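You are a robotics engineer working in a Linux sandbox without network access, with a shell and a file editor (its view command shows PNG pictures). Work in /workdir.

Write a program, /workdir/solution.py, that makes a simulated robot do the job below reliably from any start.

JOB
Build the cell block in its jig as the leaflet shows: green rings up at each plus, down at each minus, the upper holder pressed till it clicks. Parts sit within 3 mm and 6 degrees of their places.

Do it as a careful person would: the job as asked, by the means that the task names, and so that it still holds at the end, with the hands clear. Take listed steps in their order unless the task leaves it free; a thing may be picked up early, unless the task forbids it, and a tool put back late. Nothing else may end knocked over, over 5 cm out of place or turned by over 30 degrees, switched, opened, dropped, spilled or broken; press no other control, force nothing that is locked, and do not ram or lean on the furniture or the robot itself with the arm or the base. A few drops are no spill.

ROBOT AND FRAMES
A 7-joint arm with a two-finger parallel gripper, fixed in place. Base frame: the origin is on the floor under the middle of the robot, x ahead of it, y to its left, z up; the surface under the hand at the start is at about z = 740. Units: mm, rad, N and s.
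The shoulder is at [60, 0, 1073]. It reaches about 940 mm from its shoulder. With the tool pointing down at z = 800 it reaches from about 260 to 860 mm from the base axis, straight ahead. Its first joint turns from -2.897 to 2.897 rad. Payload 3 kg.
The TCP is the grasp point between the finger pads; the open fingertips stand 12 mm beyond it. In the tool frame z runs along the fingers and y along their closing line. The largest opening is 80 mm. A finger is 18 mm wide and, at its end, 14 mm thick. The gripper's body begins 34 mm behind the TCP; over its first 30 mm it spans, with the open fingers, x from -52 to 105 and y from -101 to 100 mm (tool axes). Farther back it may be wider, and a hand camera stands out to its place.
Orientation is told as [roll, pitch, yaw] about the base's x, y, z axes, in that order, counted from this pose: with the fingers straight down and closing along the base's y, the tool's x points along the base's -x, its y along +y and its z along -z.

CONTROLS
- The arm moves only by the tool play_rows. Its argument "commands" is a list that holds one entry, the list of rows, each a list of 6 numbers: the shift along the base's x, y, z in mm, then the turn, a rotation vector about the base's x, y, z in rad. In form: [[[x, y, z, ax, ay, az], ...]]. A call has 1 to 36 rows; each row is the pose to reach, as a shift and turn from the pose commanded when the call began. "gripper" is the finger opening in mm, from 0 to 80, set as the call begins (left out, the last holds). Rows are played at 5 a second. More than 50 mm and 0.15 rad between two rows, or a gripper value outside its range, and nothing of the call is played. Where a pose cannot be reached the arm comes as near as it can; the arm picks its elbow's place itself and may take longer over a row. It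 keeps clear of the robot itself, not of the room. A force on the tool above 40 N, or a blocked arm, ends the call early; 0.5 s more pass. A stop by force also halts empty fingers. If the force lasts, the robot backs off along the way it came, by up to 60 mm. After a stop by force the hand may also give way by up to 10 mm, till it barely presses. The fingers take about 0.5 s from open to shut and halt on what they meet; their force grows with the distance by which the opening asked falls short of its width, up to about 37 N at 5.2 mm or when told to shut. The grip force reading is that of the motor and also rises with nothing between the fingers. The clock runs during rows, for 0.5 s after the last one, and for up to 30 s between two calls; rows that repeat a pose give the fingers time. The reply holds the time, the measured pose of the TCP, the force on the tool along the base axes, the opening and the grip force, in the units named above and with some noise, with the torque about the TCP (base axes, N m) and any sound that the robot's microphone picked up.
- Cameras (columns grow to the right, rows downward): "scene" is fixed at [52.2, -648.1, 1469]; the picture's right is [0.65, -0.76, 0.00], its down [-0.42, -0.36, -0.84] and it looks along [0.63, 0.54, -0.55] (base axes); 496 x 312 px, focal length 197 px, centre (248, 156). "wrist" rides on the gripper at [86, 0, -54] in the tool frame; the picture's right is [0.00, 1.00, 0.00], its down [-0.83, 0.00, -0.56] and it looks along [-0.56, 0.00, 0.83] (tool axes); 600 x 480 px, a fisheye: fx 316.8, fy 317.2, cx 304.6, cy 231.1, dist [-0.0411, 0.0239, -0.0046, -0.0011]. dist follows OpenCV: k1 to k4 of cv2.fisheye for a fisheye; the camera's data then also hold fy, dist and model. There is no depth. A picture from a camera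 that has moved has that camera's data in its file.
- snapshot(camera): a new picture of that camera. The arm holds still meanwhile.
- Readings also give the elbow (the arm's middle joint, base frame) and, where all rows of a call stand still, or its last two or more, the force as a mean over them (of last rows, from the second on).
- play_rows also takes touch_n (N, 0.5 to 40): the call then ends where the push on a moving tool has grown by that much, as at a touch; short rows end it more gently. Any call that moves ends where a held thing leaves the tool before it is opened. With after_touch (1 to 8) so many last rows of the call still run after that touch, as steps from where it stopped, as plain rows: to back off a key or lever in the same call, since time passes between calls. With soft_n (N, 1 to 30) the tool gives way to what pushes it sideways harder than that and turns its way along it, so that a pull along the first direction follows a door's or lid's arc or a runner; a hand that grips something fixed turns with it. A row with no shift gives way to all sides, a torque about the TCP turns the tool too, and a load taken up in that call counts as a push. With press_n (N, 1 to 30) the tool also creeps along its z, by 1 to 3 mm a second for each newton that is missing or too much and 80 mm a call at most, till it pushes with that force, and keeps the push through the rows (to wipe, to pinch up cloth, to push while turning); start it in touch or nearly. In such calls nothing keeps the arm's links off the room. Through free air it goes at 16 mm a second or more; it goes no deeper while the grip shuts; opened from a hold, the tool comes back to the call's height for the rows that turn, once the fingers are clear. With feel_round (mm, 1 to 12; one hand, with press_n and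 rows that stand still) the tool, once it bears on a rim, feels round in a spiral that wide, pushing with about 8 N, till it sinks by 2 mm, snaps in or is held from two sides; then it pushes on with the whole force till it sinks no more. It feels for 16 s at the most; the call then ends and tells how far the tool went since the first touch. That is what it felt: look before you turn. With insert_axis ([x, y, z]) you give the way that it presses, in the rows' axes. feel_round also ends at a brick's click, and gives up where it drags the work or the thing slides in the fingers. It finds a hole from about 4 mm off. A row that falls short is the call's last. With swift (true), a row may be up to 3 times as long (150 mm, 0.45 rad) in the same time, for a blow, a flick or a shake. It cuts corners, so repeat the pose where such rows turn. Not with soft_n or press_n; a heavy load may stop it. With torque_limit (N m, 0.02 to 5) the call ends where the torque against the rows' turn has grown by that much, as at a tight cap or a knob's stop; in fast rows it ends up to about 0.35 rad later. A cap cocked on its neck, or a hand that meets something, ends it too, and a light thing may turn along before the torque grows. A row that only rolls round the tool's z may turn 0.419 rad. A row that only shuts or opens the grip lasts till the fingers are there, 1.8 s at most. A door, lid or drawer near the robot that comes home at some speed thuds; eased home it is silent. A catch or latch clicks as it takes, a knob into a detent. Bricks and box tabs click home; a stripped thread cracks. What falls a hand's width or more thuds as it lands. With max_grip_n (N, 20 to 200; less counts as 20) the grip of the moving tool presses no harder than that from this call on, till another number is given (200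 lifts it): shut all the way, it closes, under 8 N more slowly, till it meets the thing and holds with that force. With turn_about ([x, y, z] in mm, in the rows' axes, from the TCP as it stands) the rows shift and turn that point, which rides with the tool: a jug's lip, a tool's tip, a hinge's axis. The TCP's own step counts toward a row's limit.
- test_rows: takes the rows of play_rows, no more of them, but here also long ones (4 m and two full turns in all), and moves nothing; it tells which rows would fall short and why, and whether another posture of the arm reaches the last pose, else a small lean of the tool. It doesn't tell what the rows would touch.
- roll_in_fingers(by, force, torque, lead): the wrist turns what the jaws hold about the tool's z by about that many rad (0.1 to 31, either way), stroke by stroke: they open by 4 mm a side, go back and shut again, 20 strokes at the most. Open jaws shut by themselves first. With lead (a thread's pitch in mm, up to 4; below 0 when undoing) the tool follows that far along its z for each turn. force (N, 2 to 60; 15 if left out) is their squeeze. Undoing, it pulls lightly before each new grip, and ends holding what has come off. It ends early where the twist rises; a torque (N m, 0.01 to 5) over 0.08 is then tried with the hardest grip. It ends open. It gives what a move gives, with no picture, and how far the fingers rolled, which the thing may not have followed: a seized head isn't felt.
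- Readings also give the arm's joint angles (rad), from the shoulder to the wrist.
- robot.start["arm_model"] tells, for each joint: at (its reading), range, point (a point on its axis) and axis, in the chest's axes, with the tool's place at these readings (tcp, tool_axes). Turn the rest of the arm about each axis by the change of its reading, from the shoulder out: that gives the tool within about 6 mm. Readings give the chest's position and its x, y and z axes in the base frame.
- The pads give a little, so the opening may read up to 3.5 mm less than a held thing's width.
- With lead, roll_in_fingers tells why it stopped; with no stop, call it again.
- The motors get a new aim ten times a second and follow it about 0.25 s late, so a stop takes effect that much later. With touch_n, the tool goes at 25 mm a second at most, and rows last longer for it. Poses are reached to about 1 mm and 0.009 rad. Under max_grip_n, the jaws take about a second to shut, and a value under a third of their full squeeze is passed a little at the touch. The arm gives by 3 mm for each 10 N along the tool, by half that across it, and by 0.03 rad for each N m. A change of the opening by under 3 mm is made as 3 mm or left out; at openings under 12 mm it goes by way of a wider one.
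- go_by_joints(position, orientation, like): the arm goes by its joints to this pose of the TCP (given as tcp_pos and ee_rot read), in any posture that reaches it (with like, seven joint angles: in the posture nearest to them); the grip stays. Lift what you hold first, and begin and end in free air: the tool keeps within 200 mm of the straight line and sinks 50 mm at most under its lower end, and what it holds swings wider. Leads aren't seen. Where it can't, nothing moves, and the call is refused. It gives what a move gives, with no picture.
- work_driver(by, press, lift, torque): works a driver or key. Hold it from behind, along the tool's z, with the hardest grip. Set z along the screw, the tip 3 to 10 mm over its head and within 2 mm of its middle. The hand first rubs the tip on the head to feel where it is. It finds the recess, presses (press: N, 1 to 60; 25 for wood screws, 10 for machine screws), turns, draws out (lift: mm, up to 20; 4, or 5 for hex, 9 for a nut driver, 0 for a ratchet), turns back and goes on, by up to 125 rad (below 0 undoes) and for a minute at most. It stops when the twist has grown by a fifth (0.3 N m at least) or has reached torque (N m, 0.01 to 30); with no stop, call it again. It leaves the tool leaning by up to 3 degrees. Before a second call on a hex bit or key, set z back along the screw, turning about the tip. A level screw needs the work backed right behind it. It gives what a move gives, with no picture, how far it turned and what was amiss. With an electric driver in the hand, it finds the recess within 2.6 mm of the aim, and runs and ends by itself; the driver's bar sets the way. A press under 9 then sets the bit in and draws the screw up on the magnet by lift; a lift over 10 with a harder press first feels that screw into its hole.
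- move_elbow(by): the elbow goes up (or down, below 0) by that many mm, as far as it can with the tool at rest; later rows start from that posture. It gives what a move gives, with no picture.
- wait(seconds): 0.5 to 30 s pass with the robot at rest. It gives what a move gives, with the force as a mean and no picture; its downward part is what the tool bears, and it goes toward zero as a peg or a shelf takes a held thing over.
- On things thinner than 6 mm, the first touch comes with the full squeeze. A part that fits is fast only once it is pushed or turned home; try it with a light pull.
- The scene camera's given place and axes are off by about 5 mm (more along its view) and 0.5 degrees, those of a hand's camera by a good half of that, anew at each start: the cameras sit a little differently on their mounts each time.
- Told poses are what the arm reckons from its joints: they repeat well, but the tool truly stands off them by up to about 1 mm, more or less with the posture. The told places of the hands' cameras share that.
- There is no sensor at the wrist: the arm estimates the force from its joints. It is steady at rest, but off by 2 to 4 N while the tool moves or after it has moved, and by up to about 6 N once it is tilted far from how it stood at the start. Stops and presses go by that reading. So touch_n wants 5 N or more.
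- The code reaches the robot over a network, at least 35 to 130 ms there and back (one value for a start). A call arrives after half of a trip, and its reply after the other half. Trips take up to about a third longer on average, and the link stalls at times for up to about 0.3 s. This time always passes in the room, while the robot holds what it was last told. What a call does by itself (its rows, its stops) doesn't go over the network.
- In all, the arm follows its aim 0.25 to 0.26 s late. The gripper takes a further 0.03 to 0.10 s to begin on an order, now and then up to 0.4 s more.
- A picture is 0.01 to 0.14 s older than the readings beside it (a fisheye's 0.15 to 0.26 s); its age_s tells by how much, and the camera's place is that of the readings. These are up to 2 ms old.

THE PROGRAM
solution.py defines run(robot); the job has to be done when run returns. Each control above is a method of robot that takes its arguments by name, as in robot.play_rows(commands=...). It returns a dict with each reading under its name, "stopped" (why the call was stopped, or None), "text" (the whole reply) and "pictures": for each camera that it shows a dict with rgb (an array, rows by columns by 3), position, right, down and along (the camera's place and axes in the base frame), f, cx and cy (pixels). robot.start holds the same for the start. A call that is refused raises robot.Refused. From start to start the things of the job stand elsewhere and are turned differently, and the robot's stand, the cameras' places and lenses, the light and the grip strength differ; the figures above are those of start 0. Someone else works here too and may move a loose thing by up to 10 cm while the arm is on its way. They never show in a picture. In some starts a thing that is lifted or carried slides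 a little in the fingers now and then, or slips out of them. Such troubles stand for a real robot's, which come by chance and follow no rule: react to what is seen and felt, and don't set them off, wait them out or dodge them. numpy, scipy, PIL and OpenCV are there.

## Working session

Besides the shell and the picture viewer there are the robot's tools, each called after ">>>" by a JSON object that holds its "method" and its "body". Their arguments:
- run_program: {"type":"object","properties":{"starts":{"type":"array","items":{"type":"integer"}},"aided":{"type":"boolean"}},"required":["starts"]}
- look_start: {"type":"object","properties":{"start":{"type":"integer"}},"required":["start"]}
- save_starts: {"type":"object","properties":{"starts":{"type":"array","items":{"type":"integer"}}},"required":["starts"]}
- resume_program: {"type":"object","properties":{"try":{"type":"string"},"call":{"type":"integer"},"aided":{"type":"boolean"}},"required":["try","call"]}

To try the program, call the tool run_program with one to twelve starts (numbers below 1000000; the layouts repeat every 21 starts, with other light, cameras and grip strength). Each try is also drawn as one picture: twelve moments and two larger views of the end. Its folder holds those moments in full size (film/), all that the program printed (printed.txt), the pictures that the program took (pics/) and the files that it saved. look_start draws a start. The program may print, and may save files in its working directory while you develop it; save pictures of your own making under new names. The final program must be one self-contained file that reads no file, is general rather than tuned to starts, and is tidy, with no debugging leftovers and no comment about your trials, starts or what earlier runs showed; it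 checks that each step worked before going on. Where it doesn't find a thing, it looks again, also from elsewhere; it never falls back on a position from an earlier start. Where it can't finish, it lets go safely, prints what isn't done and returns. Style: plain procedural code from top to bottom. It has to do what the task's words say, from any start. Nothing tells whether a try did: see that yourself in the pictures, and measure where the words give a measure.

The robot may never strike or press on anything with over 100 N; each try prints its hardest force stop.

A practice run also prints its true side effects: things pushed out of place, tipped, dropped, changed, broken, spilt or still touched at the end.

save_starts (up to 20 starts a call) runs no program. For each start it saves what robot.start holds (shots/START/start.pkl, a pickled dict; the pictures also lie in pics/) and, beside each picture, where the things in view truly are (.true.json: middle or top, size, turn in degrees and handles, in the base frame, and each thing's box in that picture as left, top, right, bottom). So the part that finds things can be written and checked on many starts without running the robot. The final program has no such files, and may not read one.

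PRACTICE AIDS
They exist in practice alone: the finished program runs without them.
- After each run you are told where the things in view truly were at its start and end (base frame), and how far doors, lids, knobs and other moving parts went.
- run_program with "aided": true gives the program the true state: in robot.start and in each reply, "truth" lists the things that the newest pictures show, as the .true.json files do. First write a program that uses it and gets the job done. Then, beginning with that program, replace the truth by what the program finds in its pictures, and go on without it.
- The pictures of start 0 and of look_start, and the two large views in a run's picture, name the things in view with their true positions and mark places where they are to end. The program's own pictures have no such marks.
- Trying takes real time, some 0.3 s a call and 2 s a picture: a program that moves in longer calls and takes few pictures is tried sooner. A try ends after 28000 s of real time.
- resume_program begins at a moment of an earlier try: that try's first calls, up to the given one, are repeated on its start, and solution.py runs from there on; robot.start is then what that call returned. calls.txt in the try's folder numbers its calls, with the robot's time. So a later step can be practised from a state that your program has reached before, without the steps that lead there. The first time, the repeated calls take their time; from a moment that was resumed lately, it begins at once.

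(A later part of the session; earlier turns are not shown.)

```bash
cd /workdir; cat src/f_find.py; cat runs/074_start90/full.txt | cut -c1-170 | head -120
```

```text
# ---------------------------------------------------------------- finding the things

def find_jig(view):
    views = [view]
    start = bearing(S['tool'][:3, 3])
    for azimuth in (0, -35, 35, None):
        for _, x, y, yaw in search(views, 'jig', polar(450, start / 2, 0), 550, 0.55):
            T, share = fit(thing('jig', flat(x, y, TABLE + 8.2, yaw)), views[-1:], [8, 8, 0, 0, 0, 4])
            if share > 0.35:
                return thing('jig', T)
        if azimuth is not None:
            views.append(look_from(tool_pose(polar(480, azimuth, 1040), azimuth)))
    raise Trouble('the jig was not found')


def camera_shift(views):
    """How far the camera is off its told place, as the black tips of the open fingers show it."""
    black = np.mean([classify(view['rgb']) == BLACK for view in views], 0) > 0.7
    _, blobs = cv2.connectedComponents(black.astype(np.uint8))
    across, offsets = np.zeros((3, 3)), np.zeros(3)
    for side in BOTH:
        tip = np.array([3.0, side * 43.32, 0.85])
        u, v = project(move(inv(S['mount']), tip)).astype(int)
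        sight = S['mount'][:3, :3] @ unit(S['rays'][blobs == np.median(blobs[v - 9:v + 10, u - 9:u + 10])].mean(0))
        across += np.eye(3) - np.outer(sight, sight)
        offsets += (np.eye(3) - np.outer(sight, sight)) @ (tip - S['mount'][:3, 3])
    return np.linalg.solve(across, offsets)


def calibrate(jig):
    """Look at the jig from several sides, and solve for its pose and the camera's true mount."""
    middle, ahead = jig['pose'][:3, 3], yaw_of(jig['pose']) + 90
    views = [look_from(facing(middle, ahead + yaw, distance, slant))
             for yaw, distance, slant in ((-80, 270, 22), (0, 330, 30), (0, 250, 0), (90, 270, 22), (170, 270, 15))]
    S['mount error'] = np.r_[camera_shift(views), 0, 0, 0]
    jig['pose'], share = fit(jig, views, [8, 8, 0.2, 0.15, 0.15, 3], reaches=(8, 5, 3, 2, 2),
                             mount_spread=[0.1, 0.05, 0.1, 0.7, 0.7, 0.7])
    if share < 0.5:
        raise Trouble('the jig could not be measured')
    return views


def read_marks(jig, views):
    """The sign of each column: 1 where the jig's strip has a red plus, else -1."""
    cross = np.array([(0, 0, 0), (3, 0, 0), (-3, 0, 0), (0, 3, 0), (0, -3, 0)])
    shares = [colour_share(views, move(jig['pose'], cross + (u, MARKS_AT, 0)), RED) for u in COLUMNS]
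    debug('marks', np.array(shares))
    return [1 if share > max(shares) / 2 else -1 for share in shares]


def survey(jig):
    """Pictures of the whole bench, from other places each time."""
    straighten_arm()
    S['surveys'] += 1
    inner, aside = ((470, 0), (410, 8), (440, -8))[S['surveys'] % 3]
    stops = [(inner, a) for a in (40, 11, -18, -47)] + [(720, a) for a in (-50, -29, -8, 13, 34)]
    views = []
    for distance, azimuth in stops:
        azimuth += bearing(jig['pose'][:3, 3]) + aside
        views.append(look_from(tool_pose(polar(distance, azimuth, 1020), azimuth)))
    return views


def known(kind, placed=None):
    return [item for item in S['things'] if item['kind'] == kind and placed in (None, 'placed' in item)]


def alike(kind):
    """The known things that have a part's colour."""
    return known(kind) + known('jig') * (kind == 'plate')


def nearby(item, distance=170):
    """The other things that may hide this one."""
    return [other for other in S['things'] if other is not item and other['kind'] != 'leaflet'
            and np.linalg.norm(other['pose'][:2, 3] - item['pose'][:2, 3]) < distance]


def best_views(views, point, count=3):
    """The views that show a point, and what is around it, from nearest by."""
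    around = point + 40 * np.array([(0, 0, 0), (1, 0, 0), (-1, 0, 0), (0, 1, 0), (0, -1, 0)])
    costs = []
    for view in views:
        hidden = labels_at(view, project(move(inv(camera_of(view)), around))) == HIDDEN
        costs.append(np.inf if hidden[0] else np.linalg.norm(camera_of(view)[:3, 3] - point) + 100 * hidden.sum())
    return [views[k] for k in np.argsort(costs)[:count] if costs[k] < np.inf]


def blot_out(view, items):
    """The view with these things blotted out."""
    label = view['label'].copy()
    for item in items:
        points = move(inv(camera_of(view)) @ item['pose'], 1.1 * cloud(item['kind']))
        if points[:, 2].min() > 20:
            cv2.fillConvexPoly(label, cv2.convexHull(np.rint(project(points)).astype(np.int32)), HIDDEN)
    return dict(view, label=label)


def end_up(item):
    """1 for a thing the right way up, -1 for one upside down, 0 for one on its side or a leaning cell or board."""
    up = item['pose'][2, 2]
    return int(np.sign(up)) if abs(up) > (0.97 if item['kind'] in ('cell', 'board') else 0.7) else 0


def upturned_plate(item):
    return item['kind'] == 'plate' and end_up(item) != 1


def uphill(item):
    """The turn about a tilted thing's own z that takes its steepest way up into its y."""
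    return np.degrees(np.arctan2(*item['pose'][2, :2]))


def within(item, point, half_sizes):
    """Whether, seen from above, a point lies in a rectangle round a thing's middle."""
    return (abs(move(inv(item['pose']), point)[:2]) < half_sizes).all()


def cells_in(caddy):
    return [cell for cell in known('cell') if within(caddy, cell['pose'][:3, 3], (66, 43))]


def in_its_stand(board):
    near = [np.linalg.norm((board['pose'] - stand['pose'])[:2, 3]) < 35 for stand in known('stand')]
    return end_up(board) and any(near)


def refit(item, views, shift=4.0, rise=0.6, reaches=(8, 5, 3, 2), joined=(), may_turn=True, may_tilt=False):
    """Fit a thing that rests on something: it is free to shift and turn, but as a rule hardly to rise, nor to tilt."""
    spin = 0 if not may_turn or (item['kind'] == 'cell' and end_up(item)) else shift
    return fit(item, views, [shift, shift, rise, 6 * may_tilt, 6 * may_tilt, spin], nearby(item), reaches,
               pose(rotation=item['pose'][:3, :3].T), joined=joined)


def band_share(cell, views):
    """How well the white band shows at that end of a cell which is taken for plus."""
    sights = [unit(move(inv(cell), camera_of(view)[:3, 3]) * (1, 1, 0)) for view in views]
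    return sum(colour_share([view], move(cell, 10.3 * sight + [(0, 0, z) for z in (27, 28.6, 30)]), GREY) / len(views)
               for view, sight in zip(views, sights))


def tab_down(plate):
    """A slanting plate looks alike either way up. It is upturned if its tab then just reaches the mat."""
    upturned = plate @ pose(rotation=turn('x', 180 * (plate[2, 2] > 0)))
    return upturned if abs(move(upturned, [(7, 0, 20), (-7, 0, 20)])[:, 2].min() - TABLE) < 5 else plate


def refit_loose(item, views):
    """Fit a loose thing. If it fits poorly as it is, it may have come to lie on something else."""
    kind, lying = item['kind'], end_up(item) == 0
    askew = 0.04 < abs(item['pose'][2, 2]) < 0.997
    T, share = refit(item, views, rise=3.0 if askew else 0.6, may_tilt=askew)
    if share < 0.65 and (lying or kind not in ('cell', 'board', 'stand')):
        propped, better = max((refit(thing(kind, raised(item['pose'], height)), views, 5.0, 5.0, (12, 8, 5, 3, 2),
                                     may_tilt=True) for height in (0, 10, 22)), key=lambda result: result[1])
        if better > max(0.5, share + 0.15) and move(propped, cloud(kind))[:, 2].min() > TABLE - 3:
            debug('propped', kind, desc(propped), share, better)
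            T, share = propped, better - 0.1
    return T, share


def body_pose(kind, point, views, floor):
    """By random trials, the pose near a point in which a part's body keeps to its colour and ends where that ends."""
    colour, _, half = BODIES[kind]
    maps = [dict(view, label=np.sqrt(cv2.GaussianBlur(((view['label'] & colour) > 0) + 0.3 * (view['label'] == HIDDEN),
                                                      (0, 0), 3))) for view in views]
    probes = np.array(list(product(*(np.r_[np.linspace(5 - h, h - 5, 5), -h - 9, h + 9] if h else [0] for h in half))))
    inside = (abs(probes) <= half).all(1)
    weight = np.where(inside, 1 / inside.sum(), -0.5 / (~inside).sum())
    random, middles, turns = np.random.default_rng(0), point[None], Rotation.identity(1)
    for shift, swing in ((25, 2), (12, 0.4), (6, 0.15), (3, 0.07), (1.5, 0.03)):
        chosen = random.integers(len(middles), size=5000)
        middles = middles[chosen] + random.normal(0, shift, (5000, 3))
        turns = Rotation.from_rotvec(random.normal(0, swing, (5000, 3))) * turns[chosen]
        points = middles[:, None] + probes @ turns.inv().as_matrix()
        score = sum(labels_at(view, project(move(inv(camera_of(view)), points))) @ weight for view in maps)
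        best = np.argsort(-score * (points[:, inside, 2].min(1) > floor - 3))[:40]
        middles, turns = middles[best], turns[best]
    return pose(middles[0], turns[0].as_matrix())


def add_if_new(kind, T, confirmed):
    apart = 15 if kind == 'cell' else 25
    if confirmed and all(np.linalg.norm(T[:3, 3] - other['pose'][:3, 3]) > apart for other in known(kind)):
        S['things'].append(thing(kind, tab_down(T) if kind == 'plate' else T))


def add_stray(kind, views, point, floor=TABLE):
    """Add the part that lies, leans or stands near this point, above the level `floor`, if its outline confirms it."""
    masked = [blot_out(view, [item for item in alike(kind) if item['pose'][2, 3] > floor - 10]) for view in views]
    body, middle = body_pose(kind, point, best_views(masked, point, 5), floor), pose((0, 0, BODIES[kind][1]))
    showing = best_views(views, body[:3, 3])
    for reaches in ((12, 8, 5, 3, 2), (5, 3, 2)):
        fits = [refit(thing(kind, body @ pose((0, 0, z), turn('x', flip)) @ inv(middle)), showing, 4.0, 4.0, reaches,
                      may_tilt=True) for flip in (0, 180) for z in (-7, 0, 7)]
        T, share = max(fits, key=lambda result: result[1] + 0.3 * (kind == 'cell') * band_share(result[0], showing))
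        body = T @ middle
    debug('stray', point, kind, desc(T), [round(float(s), 2) for U, s in fits])
    # With so much grey about, a plate has to match well, and on the block to lie about level.
    likely = share > 0.42 if kind != 'plate' else share > 0.65 and (floor == TABLE or abs(T[2, 2]) > 0.75)
    add_if_new(kind, T, likely and move(T, cloud(kind))[:, 2].min() > floor - 5)


def add_cells_in_the_block(views):
    """Add the cells that have fallen upright into a socket, or between four sockets."""
    holder = known('lower holder', placed=True)[0]['pose']
    places = [(u, v, 36.9) for u, v in SOCKETS] + [(u - 12.25, 0, 50.3) for u in COLUMNS[1:]]
    for place, flip in product(places, (0, 180)):
        T, share = refit(thing('cell', holder @ pose(place, turn('x', flip))), views, 2.0, reaches=(5, 3, 2))
        add_if_new('cell', T, share > 0.6 and missing('cell'))


def guesses(pattern, x, y, yaw):
    """The poses that a match of a pattern stands for."""
    if pattern.endswith('end'):
        in_caddy = any(within(caddy, (x, y, TABLE), (66, 43)) for caddy in known('caddy'))
        return [pose((x, y, TABLE + 35 + 6 * in_caddy), turn('x', 0 if pattern == 'plus end' else 180))]
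    if pattern == 'lying holder':
        return [flat(x, y, TABLE + 32, yaw + a) @ pose((0, v, 0), turn('x', 105)) for a in (0, 180) for v in (0, 12)]
    if pattern == 'lying board':
        return [flat(x, y, TABLE + 3, yaw + a) @ pose((0, 33, 0), turn('x', 90)) for a in (0, 180)]
    if pattern == 'stand':
        return [flat(x, y, TABLE + 7.5, yaw) @ pose((u, v, 0)) for u in (0, -20, 20) for v in (-17, 0, 17)]
    return [flat(x, y, TABLE, yaw)]


def places_of(pattern, views, least):
    """Where a pattern matches anywhere on the bench but in the leaflet's pictures, best first."""
    found = search(views, pattern, polar(600, bearing(S['jig']['pose'][:3, 3]) - 8, 0), 640, least)
    pages = [thing('leaflet', levelled(leaflet['pose'], TABLE) @ pose((0, 215, 0))) for leaflet in known('leaflet')]
    return [(x, y, yaw) for _, x, y, yaw in found
            if radius((x, y)) < 1000 and not any(within(page, (x, y, TABLE), (210, 200)) for page in pages)]


def missing(kind):
    return dict(PARTS, caddy=2)[kind] - len(known(kind))


def add_things(kind, pattern, views, least, least_share=0.4):
    """Add the missing things of a kind that match a pattern and whose outline confirms it."""
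    # The block's place is left out, and for the grey plates all of the grey jig.
    left_out = (115, 58) if kind == 'plate' else (80, 32)
    if not missing(kind):
        return
    for x, y, yaw in places_of(pattern, views, least)[:missing(kind) + 8]:
        if missing(kind) and not within(S['jig'], (x, y, TABLE), left_out):
            poses = guesses(pattern, x, y, yaw)
            showing = best_views(views, poses[0][:3, 3])
            T, share = max((refit_loose(thing(kind, T), showing) for T in poses), key=lambda result: result[1])
            add_if_new(kind, T, share > least_share)


def take_stock():
    """Survey the bench and list anew all that is not yet built in."""
    jig = S['jig']
    views = S['survey'] = survey(jig)
    S['things'] = [item for item in S['things'] if 'placed' in item]
    S['things'] += [thing('leaflet', flat(x, y, TABLE, yaw) @ pose(rotation=turn('x', -30))) for _, x, y, yaw
                    in search(views, 'leaflet', polar(850, bearing(jig['pose'][:3, 3]) - 5, 0), 200, 0.6)[:1]]
    add_things('caddy', 'caddy', views, 0.4)
    add_things('cell', 'plus end', views, 0.42)
    add_things('cell', 'minus end', views, 0.6)
    add_things('upper holder', 'upper holder', views, 0.4)
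    add_things('lower holder', 'lower holder', views, 0.4)
    add_things('lower holder', 'lying holder', views, 0.3)
    add_things('plate', 'plate', views, 0.4, 0.75)
    # In its stand the board shows little of itself; unless it lies somewhere, a faint match will do.
    for pattern, least_share in (('stand', 0.45), ('lying board', 0.4), ('stand', 0.2)):
        add_things('board', pattern, views, 0.3, least_share)
    for board in filter(end_up, known('board', placed=False)):
        S['stand'] = thing('stand', raised(board['pose'], -7.5))
    S['things'] += [S['stand']] if 'stand' in S else []
    # Wherever the colour of a missing part is not accounted for, the hand takes a closer look.
    for kind in filter(missing, PARTS):
        masked = [blot_out(view, alike(kind)) for view in views]
        for x, y, _ in places_of(f'stray {kind}', masked, 0.3)[:missing(kind) + 1]:
            point = np.array([x, y, TABLE + 25])
            if missing(kind):
                add_stray(kind, look_round(point) + views, point)
    add_things('plate', 'plate', views, 0.4, 0.55)


def free_spot(without):
    """A place on the bare mat, in easy reach, far from other things and the bench's front edge, and not overused."""
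    jig = S['jig']['pose']
    middle = bearing(jig[:3, 3])
    around = np.array([(x, y, 0) for x in range(-100, 101, 25) for y in range(-100, 101, 25)])

    def merit(spot):
        room = np.linalg.norm(obstacles(spot, without)[:, :2] - spot[:2], axis=1).min(initial=170)
        bare = colour_share(best_views(S['survey'], spot, 1) or S['survey'], spot + around, MAT)
        forward = max(0, -60 - move(inv(jig), spot)[1])
        used = sum(np.linalg.norm((T[:3, 3] - spot)[:2]) < 40 for T in S['tried'])
        return (room + 200 * bare - forward / 2 - 8 * max(0, used - 2)
                - abs(radius(spot) - 560) / 5 - abs(bearing(spot) - middle) / 2)

    return max((polar(r, middle + a, TABLE) for r in range(440, 681, 40) for a in range(-42, 43, 6)), key=merit)
[470 p-1] CHECKPOINT 
[470 p-1] STEP nickel plate 2
[502 p0] placed [-0.63 -1.96  3.37] [ 0.    0.   -0.46] 0.89
[504 p1] base [ 0.72  0.42  0.07  0.    0.   -0.06] 1.0
[510 p4] placed [-0.42 -1.38  2.81] [ 0.    0.   -0.39] 0.8
nickel plate 2: the plate does not sit in its place
[537 p16] stray [306.72 201.9  765.  ] plate [288.99 175.48 747.34 yaw 89.97 tilt -20.59 -1.53] [0.26, 0.27, 0.27, 0.27, 0.27, 0.27]
[540 p16] straight [0.417, -0.199, 0.0, 2.435, -0.002, 0.904, 0.002] [-0.47  0.23 -0.2 ]
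[546 p19] stray [ 306.72 -208.1   765.  ] plate [292.66 -211.66 733.56 yaw 0.22 tilt -8.50 0.49] [0.27, 0.27, 0.27, 0.27, 0.27, 0.27]
[552 p22] placed [-0.14 -1.79  2.31] [ 0.    0.   -0.18] 0.87
[552 p22] stray [644.3   99.03 832.48] plate [644.25 97.26 826.42 yaw 89.21 tilt -1.31 4.28] [0.0, 0.95, 0.95, 0.0, 0.95, 0.95]
[552 p22] CHECKPOINT stock
[552 p22] STEP nickel plate 2
[554 p23] base [ 0.27 -0.2  -0.44  0.    0.   -0.  ] 1.0
[554 p23] PART plate [ 673.38 -428.33  740.4 ] [74.78 -6.75  1.84] [ 0.    0.   15.58]
[556 p24] locate plate [-0.19 -0.    0.52] 0.96
[558 p25] locate plate [-0.48 -0.03 -0.6 ] 0.94
[558 p25] locate plate [ 0.2   0.05 -0.11] 0.96
[562 p25] pick plate [ 0.04  0.12 -0.21 -0.08 -0.01  0.2 ] width 0.9 39.2
[565 p26] grip [-0.08  0.24 -0.55 -0.13  1.44  0.28] [0.0, -0.06, -0.12, -0.12, -0.12, -0.12, -0.12, -0.12, -0.12, 0.88, 0.88]
[565 p26] base [-0.32 -0.31 -0.35  0.    0.    0.07] 0.95
[569 p27] grip [ 0. -0.  0. -0.  0. -0.] [0.0, -0.06, -0.12, -0.12, -0.12, -0.12, -0.12, -0.12, -0.12, -0.12, -0.12]
nickel plate 2: the plate is not in the fingers as it should be
[576 p27] landed [-0.23 -0.01 -1.48 -0.1  -0.34 -0.  ] [-0.7, 1.2, -0.1]
[603 p39] stray [300.73 253.69 765.  ] plate [292.56 222.72 744.59 yaw -0.63 tilt 16.97 2.38] [0.28, 0.3, 0.3, 0.29, 0.29, 0.28]
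[606 p39] straight [0.433, -0.197, 0.049, 2.433, 0.009, 0.906, -0.007] [ 0.2  -0.02  0.1 ]
[612 p42] stray [ 300.73 -254.31  765.  ] plate [292.77 -240.46 742.30 yaw 0.08 tilt -11.74 -0.13] [0.27, 0.27, 0.27, 0.27, 0.27, 0.27]
[618 p45] placed [ 0.91 -1.52  2.29] [ 0.    0.   -0.36] 0.88
[618 p45] stray [643.79  99.08 832.48] plate [644.76 97.64 826.66 yaw 89.11 tilt 1.08 -3.74] [0.96, 0.96, 0.0, 0.96, 0.96, 0.0]
[618 p45] stray [645.17  98.95 833.4 ] plate [644.78 97.62 826.25 yaw 89.13 tilt -1.08 3.74] [0.96, 0.96, 0.0, 0.96, 0.96, 0.0]
[618 p45] CHECKPOINT stock
[618 p45] STEP nickel plate 2
[620 p46] base [ 0.09  0.24  0.04  0.    0.   -0.06] 1.0
[620 p46] PART plate [644.78  97.62 826.25] [89.17 -3.74 -1.08] [-0.  0. 15.]
[622 p47] locate plate [0.13 0.26 0.7 ] 0.95
[624 p48] locate plate [-0.85 -0.15 -0.07] 0.9
[624 p48] locate plate [ 0.59  0.24 -0.53] 0.74
[631 p48] pick plate [ 0.47 -0.36 -0.44 -0.04 -0.06 -0.1 ] width 0.9 39.1
[634 p49] grip [-0.84  0.03  0.    0.02  0.14  0.03] [0.89, 0.83, 0.77, -0.12, -0.12, -0.12, -0.12, 0.77, 0.77, 0.77, 0.77]
[634 p49] base [-0.02  0.07 -0.34  0.    0.   -0.12] 0.86
[640 p49] settled [ 0.31  0.59 -0.23 -0.16 -0.03 -0.09] [-2.0, 2.2, -1.0]
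[641 p49] down [ 0.49 -0.51 -3.63  0.24  0.32  0.03] [-1.2, 0.2, -3.2]
[643 p50] grip [-0.04 -0.02 -0.   -0.02  0.08  0.07] [0.94, 0.94, 0.88, 0.88, -0.12, -0.12, -0.12, 0.82, 0.88, 0.88, 0.82]
[643 p50] base [-0.12 -0.03 -0.01  0.    0.    0.11] 0.78
[648 p50] settled [-0.02  0.07 -0.19  0.12  0.05  0.09] [-0.1, 0.6, -1.2]
[649 p50] down [ 0.16 -0.13 -3.3   0.12  0.28  0.09] [0.5, 0.9, -0.6]
[651 p51] grip [-0.   -0.02  0.    0.11  0.1  -0.01] [1.0, 0.94, 0.88, 0.88, -0.12, -0.12, -0.12, 0.88, 0.88, 0.88, 0.88]
[651 p51] base [ 0.02  0.02 -0.34  0.    0.   -0.04] 0.79
[656 p51] settled [ 0.06  0.06 -0.13  0.11 -0.02 -0.07] [-1.2, 0.3, -1.4]
[657 p51] down [-0.44 -0.24 -0.32  0.11 -0.02  0.04] [1.2, 0.7, -0.7]
[661 p52] placed [0. 0. 0.] [ 0.  0. -0.] 0.0
[663 p53] base [ 0.26  0.35 -0.09  0.    0.    0.04] 0.99
[669 p56] placed [-0.54 -0.36  0.94] [ 0.    0.   -0.01] 0.85
[669 p56] CHECKPOINT 
[669 p56] STEP nickel plate 3
[671 p57] base [ 0.18  0.05 -0.18  0.    0.   -0.01] 1.0
[671 p57] PART plate [491.93 356.71 739.77] [75.11  0.    0.  ] [-0.  0. 15.]
[673 p58] locate plate [-0.05  0.71  1.2 ] 0.94
[675 p59] locate plate [-0.13 -0.18 -0.31] 0.94
[675 p59] locate plate [ 0.09  0.16 -0.15] 0.94
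[678 p59] pick plate [-0.04 -0.16 -0.09  0.23  0.11  0.16] width 0.9 38.7
[681 p60] grip [-0.4   0.1   0.    0.12 -0.07 -0.3 ] [1.0, 0.94, 0.88, 0.88, -0.12, -0.12, -0.12, 0.88, 0.88, 0.88, 0.88]
[681 p60] base [-0.29 -0.68  0.03  0.    0.    0.2 ] 0.81
[687 p60] settled [ 0.41 -0.52  0.5  -0.17  0.21  0.01] [-0.2, 0.5, -0.9]
[688 p60] down [ 0.31 -0.12 -0.7  -0.05 -0.08  0.01] [-2.3, 0.8, 3.7]
[692 p61] placed [ 0.72 -1.33  1.  ] [ 0.    0.   -0.32] 0.89
The cell block is built.
[695 p61] END 1291.7
```

```bash
cd /workdir; cat src/c_models.py src/d_fit.py
```

```text
# ---------------------------------------------------------------- shapes of the things

def prism(colour, corners, z0, z1):
    """A convex upright solid: its bounding planes, and points along its edges."""
    a = np.array(corners, float)
    b = np.roll(a, -1, 0)
    sides = np.c_[unit(b - a)[:, ::-1] * (1, -1), np.zeros(len(a))]
    up = np.array([0, 0, 1.0])
    edges = []
    for i, side in enumerate(sides):
        for p, q, other in (((*a[i], z1), (*b[i], z1), up), ((*a[i], z0), (*b[i], z0), -up),
                            ((*a[i], z0), (*a[i], z1), sides[i - 1])):
            p, q = np.array(p), np.array(q)
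            count = max(1, int(np.linalg.norm(q - p) / 4))
            edges += [(p + (q - p) * (k + 0.5) / count, unit(q - p), side, other) for k in range(count)]
    return {'colour': colour, 'outline': a, 'z': (z0, z1), 'edges': np.array(edges),
            'normals': np.vstack([sides, up, -up]), 'offsets': np.r_[(sides[:, :2] * a).sum(1), z1, -z0]}


def box(colour, x0, x1, y0, y1, z0, z1):
    (x0, x1), (y0, y1) = sorted((x0, x1)), sorted((y0, y1))
    return prism(colour, [(x0, y0), (x1, y0), (x1, y1), (x0, y1)], z0, z1)


def rod(colour, x, y, r, z0, z1):
    a = np.arange(24) * np.pi / 12
    return prism(colour, np.c_[np.cos(a), np.sin(a)] * r * 1.005 + (x, y), z0, z1)


BOTH = (-1, 1)
COLUMNS = (np.arange(6) - 2.5) * 24.5
SOCKETS = [(u, v) for v in (17.5, -17.5) for u in COLUMNS]
POCKETS = (-49.0, 0.0, 49.0)
MARKS_AT = -52.0
PARTS = {'lower holder': 1, 'cell': 12, 'board': 1, 'upper holder': 1, 'plate': 3}
SLEEVE = PURPLE | BLUE | RED

# The block's frame has x along its rows and y away from the jig's strip of marks.
# A cell's z points to its plus end.
SHAPES = {
    'jig': [box(GREY, -115, 115, -61.5, 54.9, -8, 0)]
    + [box(ORANGE, s * 40.4, s * 72.5, t * 31.1, t * 40.4, 0, 7.3) for s in BOTH for t in BOTH]
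    + [box(ORANGE, s * 84.3, s * 95.4, -14, 14, 0, 8) for s in BOTH],
    'lower holder': [box(BLACK, -73.7, 73.7, -29.9, 29.9, 0, 1.8)]
    + [rod(BLACK, u, v, 11.8, 1.8, 15.3) for u, v in SOCKETS]
    + [box(BLACK, s * 77.5, s * 82.4, -6.9, 6.9, 0, 72.2) for s in BOTH]
    + [box(BLACK, s * 73.7, s * 77.5, -6.9, 6.9, 0, 60.2) for s in BOTH],
    'upper holder': [box(BLUE, -73.5, 73.5, -29.6, 29.6, 9.4, 11.7), box(BLUE, -86.2, 86.2, -7, 7, 9.4, 11.7)]
    + [box(BLUE, -73.5, 73.5, s * 28.7, s * 29.6, 11.7, 14.5) for s in BOTH]
    + [box(BLUE, s * 72.6, s * 73.5, -28.7, 28.7, 11.7, 14.5) for s in BOTH]
    + [box(BLUE, s * 84, s * 86.2, -7, 7, 1, 9.4) for s in BOTH]
    + [rod(BLUE, u, v, 12.1, 0, 9.4) for u, v in SOCKETS],
    'cell': [rod(SLEEVE, 0, 0, 10.25, -35, 25.3), rod(GREY, 0, 0, 10.3, 25.3, 32),
             rod(SLEEVE, 0, 0, 10.3, 32, 34.8), rod(GREY, 0, 0, 8.3, -35.2, -35),
             rod(RING, 0, 0, 9.9, 34.8, 34.9), rod(GREY, 0, 0, 5.1, 34.9, 35)],
    'board': [box(PCB | RING, -76.9, 76.9, -0.8, 0.8, 0, 65.8)]
    + [box(GREY, s * 33, s * 60, s * -3.5, s * -0.8, 18.2, 28.1) for s in BOTH]
    + [box(BLACK, s * -60, s * -44, s * -2.3, s * -0.8, 16.2, 32) for s in BOTH]
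    + [box(BLACK, s * (x - 4.5), s * (x + 4.5), s * -2.3, s * -0.8, 18, 28)
       for s in BOTH for x in (-27.4, -14.4, -1.5, 11.5)],
    'stand': [box(ORANGE, -49.7, 49.7, -30, 30, 0, 6), box(ORANGE, -45.3, 45.3, -11.7, 11.7, 6, 18.5)],
    'plate': [box(GREY, -22.5, 22.5, -27, 27, 0, 0.4), box(GREY, -7, 7, -0.3, 0.3, 0.4, 20)],
    'caddy': [box(YELLOW, -66, 66, -43, 43, 0, 6)]
    + [rod(YELLOW, x, y, 14, 6, 24) for x in (-46, 0, 46) for y in (-23, 23)],
    'leaflet': [box(GREY, -215, 215, 0, 40, 0, 300)],
}


# Each part as a mere line or sheet: its colour, the height of its middle, and its half sizes.
BODIES = {'lower holder': (BLACK, 8, (74, 30, 0)), 'cell': (PURPLE, -4.8, (0, 0, 33)),
          'board': (PCB | RING, 33, (77, 0, 33)), 'upper holder': (BLUE, 9, (74, 30, 0)),
          'plate': (GREY, 0, (22, 27, 0))}


def thing(kind, T):
    return {'kind': kind, 'pose': T}


# ---------------------------------------------------------------- measuring poses

def first_hits(things, eye, directions):
    """Distance and colour of the first solid on each ray."""
    distance, colour = np.full(len(directions), np.inf), np.zeros(len(directions), int)
    for item in things:
        back = inv(item['pose'])
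        o, d = move(back, eye), directions @ back[:3, :3].T
        for part in SHAPES[item['kind']]:
            along = d @ part['normals'].T + 1e-12
            t = (part['offsets'] - part['normals'] @ o) / along
            enter = np.where(along < 0, t, 0).max(1)
            hit = (enter < np.where(along > 0, t, np.inf).min(1)) & (enter < distance)
            distance[hit], colour[hit] = enter[hit], part['colour']
    return distance, colour


def outline(view, item, scene):
    """Points of a thing where its colour should meet another in this view, with the edge's normal."""
    parts = SHAPES[item['kind']]
    edges = np.vstack([part['edges'] for part in parts])
    colour = np.concatenate([np.full(len(part['edges']), part['colour']) for part in parts])
    camera = camera_of(view)
    seen = inv(camera) @ item['pose']
    sight = inv(seen)[:3, 3] - edges[:, 0]
    keep = (sight * edges[:, 2]).sum(1) * (sight * edges[:, 3]).sum(1) < 0
    keep &= labels_at(view, project(move(seen, edges[:, 0]))) != HIDDEN
    if item['kind'] == 'jig':
        keep &= edges[:, 0, 2] > -1
    edges, colour, sight = edges[keep], colour[keep], sight[keep]
    points = edges[:, 0]
    pixels = project(move(seen, points))
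    outward = np.cross(edges[:, 1], sight)
    outward *= np.sign((outward * (edges[:, 2] + edges[:, 3])).sum(1))[:, None]
    normals = unit(project(move(seen, points + 0.1 * edges[:, 1])) - pixels)[:, ::-1] * (1, -1)
    normals *= np.sign((normals * (project(move(seen, points + 0.1 * unit(outward))) - pixels)).sum(1))[:, None]
    probes = np.vstack([pixels + k * normals for k in (-1.5, 0.3, 2.5)])
    distance, met = first_hits(scene, camera[:3, 3], rays(probes) @ camera[:3, :3].T)
    distance, same = distance.reshape(3, -1), met.reshape(3, -1) == colour
    keep = same[0] & ~same[1:].any(0) & (distance[1] > np.linalg.norm(sight, axis=1) - 3)
    return points[keep], pixels[keep], normals[keep], colour[keep]


def find_edges(view, pixels, normals, colour, reach):
    """How far out along each normal the colour really ends (pixels), and whether it does.

    Mere shading of the thing's own colour counts little.
    """
    s = np.arange(-reach - 3, reach + 3.01, 0.25)
    line = (pixels[:, None] + s[:, None] * normals[:, None]).astype(np.float32)
    beside = (normals[:, None, ::-1] * (1, -1)).astype(np.float32)
    rgb = sum(cv2.remap(view['rgb'], line + k * beside, None, cv2.INTER_CUBIC) for k in (-1, 0, 1)) / 3
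    label = labels_at(view, line)
    inside = ((label & colour[:, None]) > 0).astype(float)
    own = unit((rgb * inside[..., None]).sum(1))[:, None] * np.where(colour == BLACK, 0, 0.85)[:, None, None]
    change = gaussian_filter1d(rgb, 2.5, axis=1, order=1) * 4
    slope = np.linalg.norm(change - unit(own) * (change * own).sum(2, keepdims=True), axis=2)
    inside = uniform_filter1d(inside, 7, axis=1)
    gate = np.clip(inside[:, 4:-20] - inside[:, 20:-4], 0, 1)
    peak = (slope[:, 12:-12] >= slope[:, 11:-13]) & (slope[:, 12:-12] >= slope[:, 13:-11])
    merit = peak * gate * np.sqrt(slope[:, 12:-12]) * np.exp(-0.5 * (s[12:-12] / reach) ** 2)
    i, k = np.arange(len(pixels)), merit.argmax(1)
    a, b, c = (slope[i, k + 12 + j] for j in (-1, 0, 1))
    found = (merit[i, k] > 0) & (gate[i, k] > 0.4) & (b > 3) & (label[i, k + 24] != HIDDEN)
    return s[k + 12] + 0.125 * (a - c) / np.minimum(a - 2 * b + c, -1e-6), found


def fit(item, views, spread, others=(), reaches=(8, 5, 3, 2), pivot=np.eye(4), mount_spread=np.zeros(6), joined=()):
    """Fit a thing's outline to the views; returns its pose and the share of the outline that matches.

    The spreads say how far the pose (in the frame `pivot` of the thing) and the camera's mount may be off.
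    The `joined` things move with it, and their outlines count too.
    """
    start, spreads = item['pose'] @ pivot, np.r_[spread, mount_spread]
    free, x, mount, share = np.flatnonzero(spreads), np.zeros(12), S['mount error'], 0.0
    group = [item, *joined]
    others = [other for other in others if not any(other is member for member in group)]
    offsets = [inv(item['pose']) @ member['pose'] for member in group]

    def placed(x):
        S['mount error'] = mount + x[6:]
        return start @ nudge(x[:6]) @ inv(pivot)

    for reach in reaches:
        matches, expected = [], 0
        moved = [thing(member['kind'], placed(x) @ offset) for member, offset in zip(group, offsets)]
        for view, (member, offset) in product(views, zip(moved, offsets)):
            points, pixels, normals, colour = outline(view, member, moved + others)
            expected += len(points)
            if len(points):
                out, ok = find_edges(view, pixels, normals, colour, reach)
                matches.append((view, move(offset, points[ok]), (pixels + out[:, None] * normals)[ok], normals[ok]))
        count = sum(len(match[1]) for match in matches)
        if count < 8:
            return item['pose'], 0.0

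        def errors(x):
            T = placed(x)
            return np.concatenate([((project(move(inv(camera_of(view)) @ T, points)) - pixels) * normals).sum(1)
                                   for view, points, pixels, normals in matches])

        for _ in range(5):
            e = errors(x)
            J = np.array([(errors(x + 0.01 * np.eye(12)[k]) - e) / 0.01 for k in free]).T
            w = min(1, 30 * len(views) / count) / 0.3 ** 2 / (1 + (e / (0.25 * reach)) ** 2)
            prior = 1 / spreads[free] ** 2
            x[free] -= np.linalg.solve(J.T @ (w[:, None] * J) + np.diag(prior), J.T @ (w * e) + prior * x[free])
        share = (abs(errors(x)) < 1.2).sum() / expected
    return placed(x), share


# ---------------------------------------------------------------- searching

GRID = 2.0


def plan_view(views, middle, half, z):
    """The level z as the views agree on it: a function from colours to a map of their share."""
    x, y = np.meshgrid(*(m + np.arange(-half, half + 1, GRID) for m in middle[:2]))
    points = np.dstack([x, y, np.full_like(x, z)])
    shares = {}
    for view in views:
        camera = camera_of(view)
        down = (camera[2, 3] - z) / np.linalg.norm(points - camera[:3, 3], axis=2)
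        near = down > 0.45
        label = labels_at(view, project(move(inv(camera), points[near])))
        for colour in np.unique(label[label != HIDDEN]):
            shares.setdefault(colour, np.zeros(x.shape, np.float32))[near] += (label == colour) * down[near] ** 3
    total = sum(shares.values()) + np.full(x.shape, 0.01, np.float32)
    return points, lambda colours: sum(share for colour, share in shares.items() if colour & colours) / total


def stencil(shapes, yaw, size):
    """A mask of these outlines, turned by yaw, with weights that add up to one."""
    mask = np.zeros((4 * size, 4 * size), np.uint8)
    for shape, value in shapes:
        corners = shape['outline'] @ turn('z', yaw)[:2, :2].T * 4 / GRID + 2 * size - 0.5
        cv2.fillConvexPoly(mask, np.rint(corners).astype(np.int32), value)
    mask = cv2.resize(mask.astype(np.float32), (size, size), interpolation=cv2.INTER_AREA)
    return mask / mask.sum()


def patch(colours, weight, shapes, holes=()):
    return colours, weight, [(shape, 1) for shape in shapes] + [(hole, 0) for hole in holes]


def slab(x, y):
    return box(0, -x, x, -y, y, 0, 1)


def disc(r, x=0.0, y=0.0):
    return rod(0, x, y, r, 0, 1)


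def blot(colours, x, y):
    """A rectangle of a colour, with something else around it."""
    return [patch(colours, 1, [slab(x - 2, y - 2)]), patch(colours, -1, [slab(x + 10, y + 10)], [slab(x + 3, y + 3)])]


# How things look from above: the level to look at, the turns to try, and patches of colour.
PATTERNS = {
    'jig': (TABLE + 10, range(0, 360, 4),
            [patch(ORANGE, 0.5, SHAPES['jig'][1:]),
             patch(GREY | RED, 0.5, [box(0, -111, 111, -59, 52, 0, 1)], [slab(96, 41)]),
             patch(GREY | RED, -0.5, [box(0, -124, 124, -71, 64, 0, 1)], [box(0, -116, 116, -63, 56, 0, 1)]),
             patch(RED, 1, [box(0, -70, 70, MARKS_AT - 6, MARKS_AT + 6, 0, 1)])]),
    'lower holder': (TABLE + 8, range(0, 180, 4), blot(BLACK, 76, 30)),
    'upper holder': (TABLE + 10, range(0, 180, 4), blot(BLUE, 76, 30)),
    'stand': (TABLE + 10, range(0, 180, 5), blot(ORANGE, 47, 22)),
    'plate': (TABLE, range(0, 180, 6), blot(GREY, 22.5, 27)),
    'caddy': (TABLE + 6, range(0, 180, 5), blot(YELLOW, 66, 43)),
    'leaflet': (TABLE, range(0, 360, 3),
                [patch(GREY, 1, [box(0, -205, 205, 4, 40, 0, 1)]),
                 patch(GREY, -1, [box(0, -205, 205, -16, -4, 0, 1)]),
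                 patch(GREY, -0.5, [box(0, s * 222, s * 250, 0, 20, 0, 1) for s in BOTH])]),
    'plus end': (TABLE + 73, [0], [patch(RING, 1, [disc(9.5)], [disc(5.5)]), patch(GREY, 0.3, [disc(3.5)]),
                                   patch(RING, -1, [disc(17)], [disc(13)])]),
    'minus end': (TABLE + 73, [0], [patch(GREY, 0.8, [disc(7)]), patch(PURPLE, 0.5, [disc(11)], [disc(8.5)]),
                                    patch(GREY, -1, [disc(14)], [disc(11)])]),
    'lying board': (TABLE + 4, range(0, 180, 4), blot(PCB | RING, 77, 33)),
    'lying holder': (TABLE + 28, range(0, 180, 4), blot(BLACK, 76, 20)),
    'stray cell': (TABLE + 17, [0], [patch(PURPLE, 1, [disc(14)]), patch(PURPLE, 0, [disc(35)])]),
    'stray board': (TABLE + 33, range(0, 180, 10), [patch(PCB | RING, 2, [slab(65, 10)])]),
    'stray plate': (TABLE + 16, range(0, 180, 15),
                    [patch(GREY, 1, [slab(16, 23)]), patch(GREY, -1.8, [slab(31, 38)], [slab(24, 31)])]),
    'stray lower holder': (TABLE + 25, range(0, 180, 15), [patch(BLACK, 1, [slab(65, 15)])]),
    'stray upper holder': (TABLE + 25, range(0, 180, 15), [patch(BLUE, 1, [slab(65, 15)])]),
}


def search(views, name, middle, half, least):
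    """Places within `half` of `middle` that match a pattern, best first: (score, x, y, yaw)."""
    z, yaws, patches = PATTERNS[name]
    extent = max(np.linalg.norm(shape['outline'], axis=1).max() for _, _, shapes in patches for shape, _ in shapes)
    size = 2 * int(extent / GRID) + 3
    points, share = plan_view(views, middle, half + extent, z)
    maps = [np.asarray(share(colours), np.float32) for colours, _, _ in patches]
    best, best_yaw = np.full(points.shape[:2], -1.0), np.zeros(points.shape[:2])
    for yaw in yaws:
        score = sum(weight * cv2.filter2D(image, -1, stencil(shapes, yaw, size))
                    for image, (_, weight, shapes) in zip(maps, patches))
        best_yaw[score > best], best = yaw, np.maximum(best, score)
    peaks = (best > least) & (best == maximum_filter(best, size // 2))
    peaks &= (abs(points[..., :2] - middle[:2]) <= half).all(2)
    return sorted(zip(best[peaks], points[peaks, 0], points[peaks, 1], best_yaw[peaks]), reverse=True)
```

```bash
cd /workdir; cat src/b_pics.py src/e_arm.py; ls runs/074_start90 runs/074_start90/pics | head -100
```

```text
# ---------------------------------------------------------------- pictures

# Colour classes, one bit each, so that they can be joined with |.
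MAT, PURPLE, BLUE, ORANGE, YELLOW, RED, BLACK, GREY, RING, PCB, HIDDEN = (1 << i for i in range(11))
MAT_RGB = np.array([74.0, 140.0, 109.0])


def balance(rgb):
    """Scale the colours so that the bench mat looks the same in any light."""
    r, g, b = rgb[::4, ::4].reshape(-1, 3).T + 1.0
    mat = (g > 50) & (abs(r / g - 0.53) < 0.16) & (abs(b / g - 0.78) < 0.16)
    if mat.sum() > 400:
        S['gain'] = MAT_RGB / np.median(np.c_[r, g, b][mat], axis=0)
    return (rgb * S.get('gain', 1.0)).astype(np.float32)


def classify(rgb):
    h, s, v = cv2.split(cv2.cvtColor(cv2.GaussianBlur(rgb, (0, 0), 0.6), cv2.COLOR_RGB2HSV))
    rules = [((v < 85) & (s * v < 18), BLACK),
             (s < 0.2, GREY),
             ((h > 243) & (h < 320), PURPLE),
             ((h > 195) & (h <= 243), BLUE),
             ((h >= 320) | (h < 10), RED),
             (h < 36, ORANGE),
             (h < 75, YELLOW),
             ((s > 0.42) & (h < 145) & (v > 140), RING),
             ((s > 0.6) & (h < 152), PCB)]
    return np.select(*zip(*rules), MAT).astype(np.uint16)


def camera_pose(picture):
    u, _, v = np.linalg.svd(np.array([picture[k] for k in ('right', 'down', 'along')], float).T)
    return pose(picture['position'], u @ v)


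def project(points):
    """Pixels of points given in the fisheye camera's frame."""
    focal, middle, k = S['lens']
    r = np.hypot(points[..., 0], points[..., 1]) + 1e-9
    a = np.minimum(np.arctan2(r, points[..., 2]), 1.5)
    return middle + focal * points[..., :2] * (a * np.polyval(k, a * a) / r)[..., None]


def rays(pixels):
    """Directions, in the camera's frame, in which these pixels look."""
    focal, middle, k = S['lens']
    xy = (pixels - middle) / focal
    a = d = np.linalg.norm(xy, axis=-1, keepdims=True) + 1e-9
    for _ in range(6):
        a = d / np.polyval(k, a * a)
    return np.concatenate([xy * np.sin(a) / d, np.cos(a)], -1)


def learn_camera(picture, tool):
    """Note the lens, the camera's place on the tool, and where each pixel looks."""
    S['lens'] = (np.array([picture['f'], picture['fy']]), np.array([picture['cx'], picture['cy']]),
                 np.r_[picture['dist'][::-1], 1.0])
    S['mount'], S['mount error'] = inv(tool) @ camera_pose(picture), np.zeros(6)
    rows, columns = picture['rgb'].shape[:2]
    S['rays'] = rays(np.dstack(np.meshgrid(np.arange(columns), np.arange(rows))).astype(float))


def make_view(picture, opening):
    """A picture with its colour classes; the hand and the dark corners count as hidden."""
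    rgb = balance(picture['rgb'].astype(np.float32))
    label = classify(rgb)
    eye, d = S['mount'][:3, 3], S['rays'] @ S['mount'][:3, :3].T
    back = np.maximum(-d[..., 0], 1e-6)
    on_fingers = ((eye[2] + (eye[0] - 11) * d[..., 2] / back < 15)
                  & ((eye[0] + 9) * abs(d[..., 1]) / back > opening / 2 - 3))
    label[on_fingers | (back > 2.6 * d[..., 2]) | (S['rays'][..., 2] < 0.5)] = HIDDEN
    label[[0, -1]] = label[:, [0, -1]] = HIDDEN
    return {'rgb': rgb, 'label': label, 'tool': camera_pose(picture) @ inv(S['mount'])}


def camera_of(view):
    return view['tool'] @ nudge(S['mount error']) @ S['mount']


def labels_at(view, pixels):
    rows, columns = view['label'].shape
    return view['label'][np.clip(np.rint(pixels[..., 1]).astype(int), 0, rows - 1),
                         np.clip(np.rint(pixels[..., 0]).astype(int), 0, columns - 1)]



def colour_share(views, points, colours):
    """The share of these points, as far as the views show them, that has one of the colours."""
    label = np.concatenate([labels_at(view, project(move(inv(camera_of(view)), points))) for view in views])
    return ((label & colours) > 0).sum() / max(1, (label != HIDDEN).sum())

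# ---------------------------------------------------------------- the arm

# The least heights of the hand, and of what it holds, on their way across the bench.
CRUISE, CLEAR = 920.0, 850.0


def tool_pose(position, yaw, lean=(0, 0)):
    """Fingers down, turned by yaw, then leant by a level rotation vector (degrees)."""
    return pose(position, nudge([0, 0, 0, *lean, 0])[:3, :3] @ turn('z', yaw) @ FINGERS_DOWN)


def angles_of(T):
    """The yaw and lean of a tool pose; the yaw is counted the way the wrist can turn."""
    axis = np.cross((0, 0, -1), T[:3, 2])
    lean = unit(axis)[:2] * np.degrees(np.arctan2(np.linalg.norm(axis), -T[2, 2]))
    yaw = yaw_of(nudge([0, 0, 0, *-lean, 0])[:3, :3] @ T[:3, :3] @ FINGERS_DOWN)
    middle = bearing(T[:3, 3]) + 45
    return np.r_[middle + wrap(yaw - middle), lean]


def reach_left(T):
    """How far the arm is from its limits, roughly in mm: stretched, folded, or with its wrist about to flip over."""
    z = T[:3, 2]
    flange = T[:3, 3] - 207 * z - SHOULDER
    wrist = flange - 88 * unit(flange - (flange @ z) * z)
    length, out = np.linalg.norm(wrist), unit(wrist * (1, 1, 0))
    forearm = np.arcsin(wrist[2] / length) - np.arccos(min(1, (length ** 2 + 47600) / (786 * length))) - 0.21
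    bend = np.sin(forearm) * (z @ out) - np.cos(forearm) * z[2] + abs(out[0] * z[1] - out[1] * z[0]) / 2
    least_bend = np.interp(length, (610, 680), (0.25, 0.08))
    return min(719 - length, np.linalg.norm(flange[:2]) - 220, max(300 * (bend - least_bend), 1000 * (-z[2] - 0.96)))


def note(reply):
    """Keep a reading. The upper holder's catch is heard to snap as it takes, and to pop as it lets go."""
    S['reading'] = reply
    for sound in str(reply.get('heard')).replace(',', ' ').split():
        S['latched'] = sound in ('snap', 'click') or S['latched'] and sound != 'pop'
    S['tool'] = pose(reply['tcp_pos'], Rotation.from_euler('xyz', reply['ee_rot']).as_matrix() @ FINGERS_DOWN)


def leg(a, b, pace):
    """Poses along a straight way from a to b, with a soft start and end; pace is in mm per row."""
    qa, qb = np.r_[a[:3, 3], angles_of(a)], np.r_[b[:3, 3], angles_of(b)]
    change = qb - qa
    count = int(max(np.linalg.norm(change[:3]) / pace, (abs(change[3]) + np.linalg.norm(change[4:])) / 6) + 1)
    t = np.arange(1, count + 1) / count
    t = t - 0.35 * np.sin(2 * np.pi * t) / (2 * np.pi)
    return [tool_pose(q[:3], q[3], q[4:]) for q in qa + t[:, None] * change]


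def follow(path, **options):
    """Play these tool poses; returns why the arm stopped early, if it did."""
    while path:
        rows = []
        for T in path[:36]:
            rotation = Rotation.from_matrix(T[:3, :3] @ S['aim'][:3, :3].T).as_rotvec()
            if np.linalg.norm(rotation) > 2.8:
                break
            rows.append([float(x) for x in np.r_[T[:3, 3] - S['aim'][:3, 3], rotation]])
        note(S['robot'].play_rows(commands=[rows], **options))
        S['aim'], path = path[len(rows) - 1], path[len(rows):]
        stopped = S['reading']['stopped'] or ('out of reach' if 'out of reach' in S['reading']['text'] else None)
        if stopped:
            S['aim'] = S['tool']
            if 'left the tool' in stopped and S['held'] is not None:
                item, S['held'] = S['held'], None
                raise Trouble(f"the {item['kind']} slipped out of the fingers")
            return stopped
    return None


def through(*targets, pace=34):
    """The path by way of these poses, with a rest at its end."""
    path = [S['aim']]
    for T in targets:
        path += leg(path[-1], T, pace)
    return path[1:] + [path[-1]] * 2


def must(stopped):
    if stopped:
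        raise Trouble(f'the arm stopped: {stopped}')


def glide(*targets, pace=34, **options):
    """Go through free air by way of these poses."""
    must(follow(through(*targets, pace=pace), **options))


def aloft(T):
    """The pose above T, drawn in from the back of the bench, where the hand can turn and cruise."""
    p = T[:3, 3]
    return pose(polar(min(radius(p), 680), bearing(p), max(p[2], CRUISE)), T[:3, :3])


def above(T):
    return raised(T, max(0, CRUISE - T[2, 3]))


def route(T):
    """The path up, across and down to T. It runs higher if a held thing would dip as the hand turns."""
    here, item = S['aim'], S['held']
    if np.linalg.norm(as_step(inv(here) @ T)[3:]) < 25 and min(here[2, 3], T[2, 3]) >= CRUISE:
        return through(T)
    ends = [aloft(here), aloft(T)]
    if item is not None:
        lowest = min(move(U @ item['grip'], cloud(item['kind']))[:, 2].min() for U in leg(*ends, 34))
        ends = [raised(U, max(0, CLEAR - lowest)) for U in ends]
    return through(above(here), *ends, above(T), T)


def unwind():
    """Take up the arm's plainest posture, high over the front of the bench."""
    azimuth = bearing(S['aim'][:3, 3])
    follow(route(tool_pose(polar(460, azimuth, 1020), azimuth)))
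    for distance, height, aside in product((460, 540), (1020, 1120), (0, -5, 5)):
        T = tool_pose(polar(distance, azimuth + aside, height), azimuth + aside)
        yaw = float(np.radians(azimuth + aside))
        try:
            note(S['robot'].go_by_joints(position=T[:3, 3].tolist(), orientation=[0, 0, yaw],
                                         like=[yaw, -0.3, 0, 2.55, 0, 0.9, 0]))
        except S['robot'].Refused:
            continue
        S['aim'] = S['tool'] if S['reading']['stopped'] else T
        debug('straight', S['reading']['joint angles'], (S['tool'] - T)[:3, 3])
        return


def straighten_arm():
    """Over many moves the elbow wanders round to the side, or the wrist flips over; bring them back in line."""
    joints = S['reading']['joint angles']
    if abs(joints[2]) > 0.5 or abs(joints[4]) > 2:
        unwind()


def travel(T, **options):
    """Go to T; if a joint comes to its end on the way, start over from the plainest posture."""
    stopped = follow(route(T), **options)
    if stopped == 'out of reach':
        unwind()
        stopped = follow(route(T), **options)
    must(stopped)


def settle(T, slack=0.25):
    """Correct the arm's small errors until the measured pose is T."""
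    for _ in range(4):
        error = as_step(inv(S['tool']) @ T)
        if np.linalg.norm(error[:2]) < slack and abs(error[2]) < 2 * slack and abs(error[3:]).max() < slack:
            break
        glide(S['aim'] @ nudge(0.7 * error))
    S['aim'] = T


def fingers(opening, **options):
    """Set the fingers, and return the opening at which they come to rest."""
    follow([S['aim']] * 4, gripper=float(opening), **options)
    return S['reading']['opening']


def look():
    return make_view(S['robot'].snapshot(camera='wrist')['pictures']['wrist'], S['reading']['opening'])


def look_from(T, **options):
    travel(T, **options)
    return look()


def facing(target, yaw, distance, slant=0.0, lean=(0, 0)):
    """The tool pose whose camera is `distance` from the target, which it sees `slant` off the fingers' line."""
    T = tool_pose((0, 0, 0), yaw, lean)
    sight = np.array([-np.sin(np.radians(slant)), 0, np.cos(np.radians(slant))])
    return pose(target - T[:3, :3] @ (S['mount'][:3, 3] + distance * sight), T[:3, :3])


def within_reach(T):
    """T, shifted toward the robot or away from it as little as the arm needs."""
    p = T[:3, 3]
    shifted = [pose(polar(radius(p) + s, bearing(p), p[2]), T[:3, :3]) for s in sorted(range(-300, 301, 10), key=abs)]
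    return max(shifted, key=lambda U: min(reach_left(U), 8))


def look_round(point):
    """Close views of a point from three sides."""
    return [look_from(within_reach(above(facing(point, bearing(point) + yaw, 220, 20))), gripper=80.0)
            for yaw in (-40, 20, 80)]
runs/074_start90:
calls.txt
film
film.png
full.txt
log.pkl
pics
printed.txt
solution.py
state_470.pkl
state_552.pkl
state_618.pkl
state_669.pkl

runs/074_start90/pics:
558_wrist.json
558_wrist.png
560_wrist.json
560_wrist.png
562_wrist.json
562_wrist.png
564_wrist.json
564_wrist.png
566_wrist.json
566_wrist.png
571_wrist.json
571_wrist.png
573_wrist.json
573_wrist.png
575_wrist.json
575_wrist.png
577_wrist.json
577_wrist.png
579_wrist.json
579_wrist.png
581_wrist.json
581_wrist.png
583_wrist.json
583_wrist.png
585_wrist.json
585_wrist.png
588_wrist.json
588_wrist.png
590_wrist.json
590_wrist.png
592_wrist.json
592_wrist.png
594_wrist.json
594_wrist.png
599_wrist.json
599_wrist.png
601_wrist.json
601_wrist.png
603_wrist.json
603_wrist.png
605_wrist.json
605_wrist.png
608_wrist.json
608_wrist.png
610_wrist.json
610_wrist.png
612_wrist.json
612_wrist.png
614_wrist.json
614_wrist.png
616_wrist.json
616_wrist.png
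623_wrist.json
623_wrist.png
627_wrist.json
627_wrist.png
640_wrist.json
640_wrist.png
642_wrist.json
642_wrist.png
644_wrist.json
644_wrist.png
646_wrist.json
646_wrist.png
648_wrist.json
648_wrist.png
650_wrist.json
650_wrist.png
652_wrist.json
652_wrist.png
654_wrist.json
654_wrist.png
656_wrist.json
656_wrist.png
658_wrist.json
658_wrist.png
660_wrist.json
660_wrist.png
662_wrist.json
662_wrist.png
668_wrist.json
668_wrist.png
670_wrist.json
670_wrist.png
672_wrist.json
```

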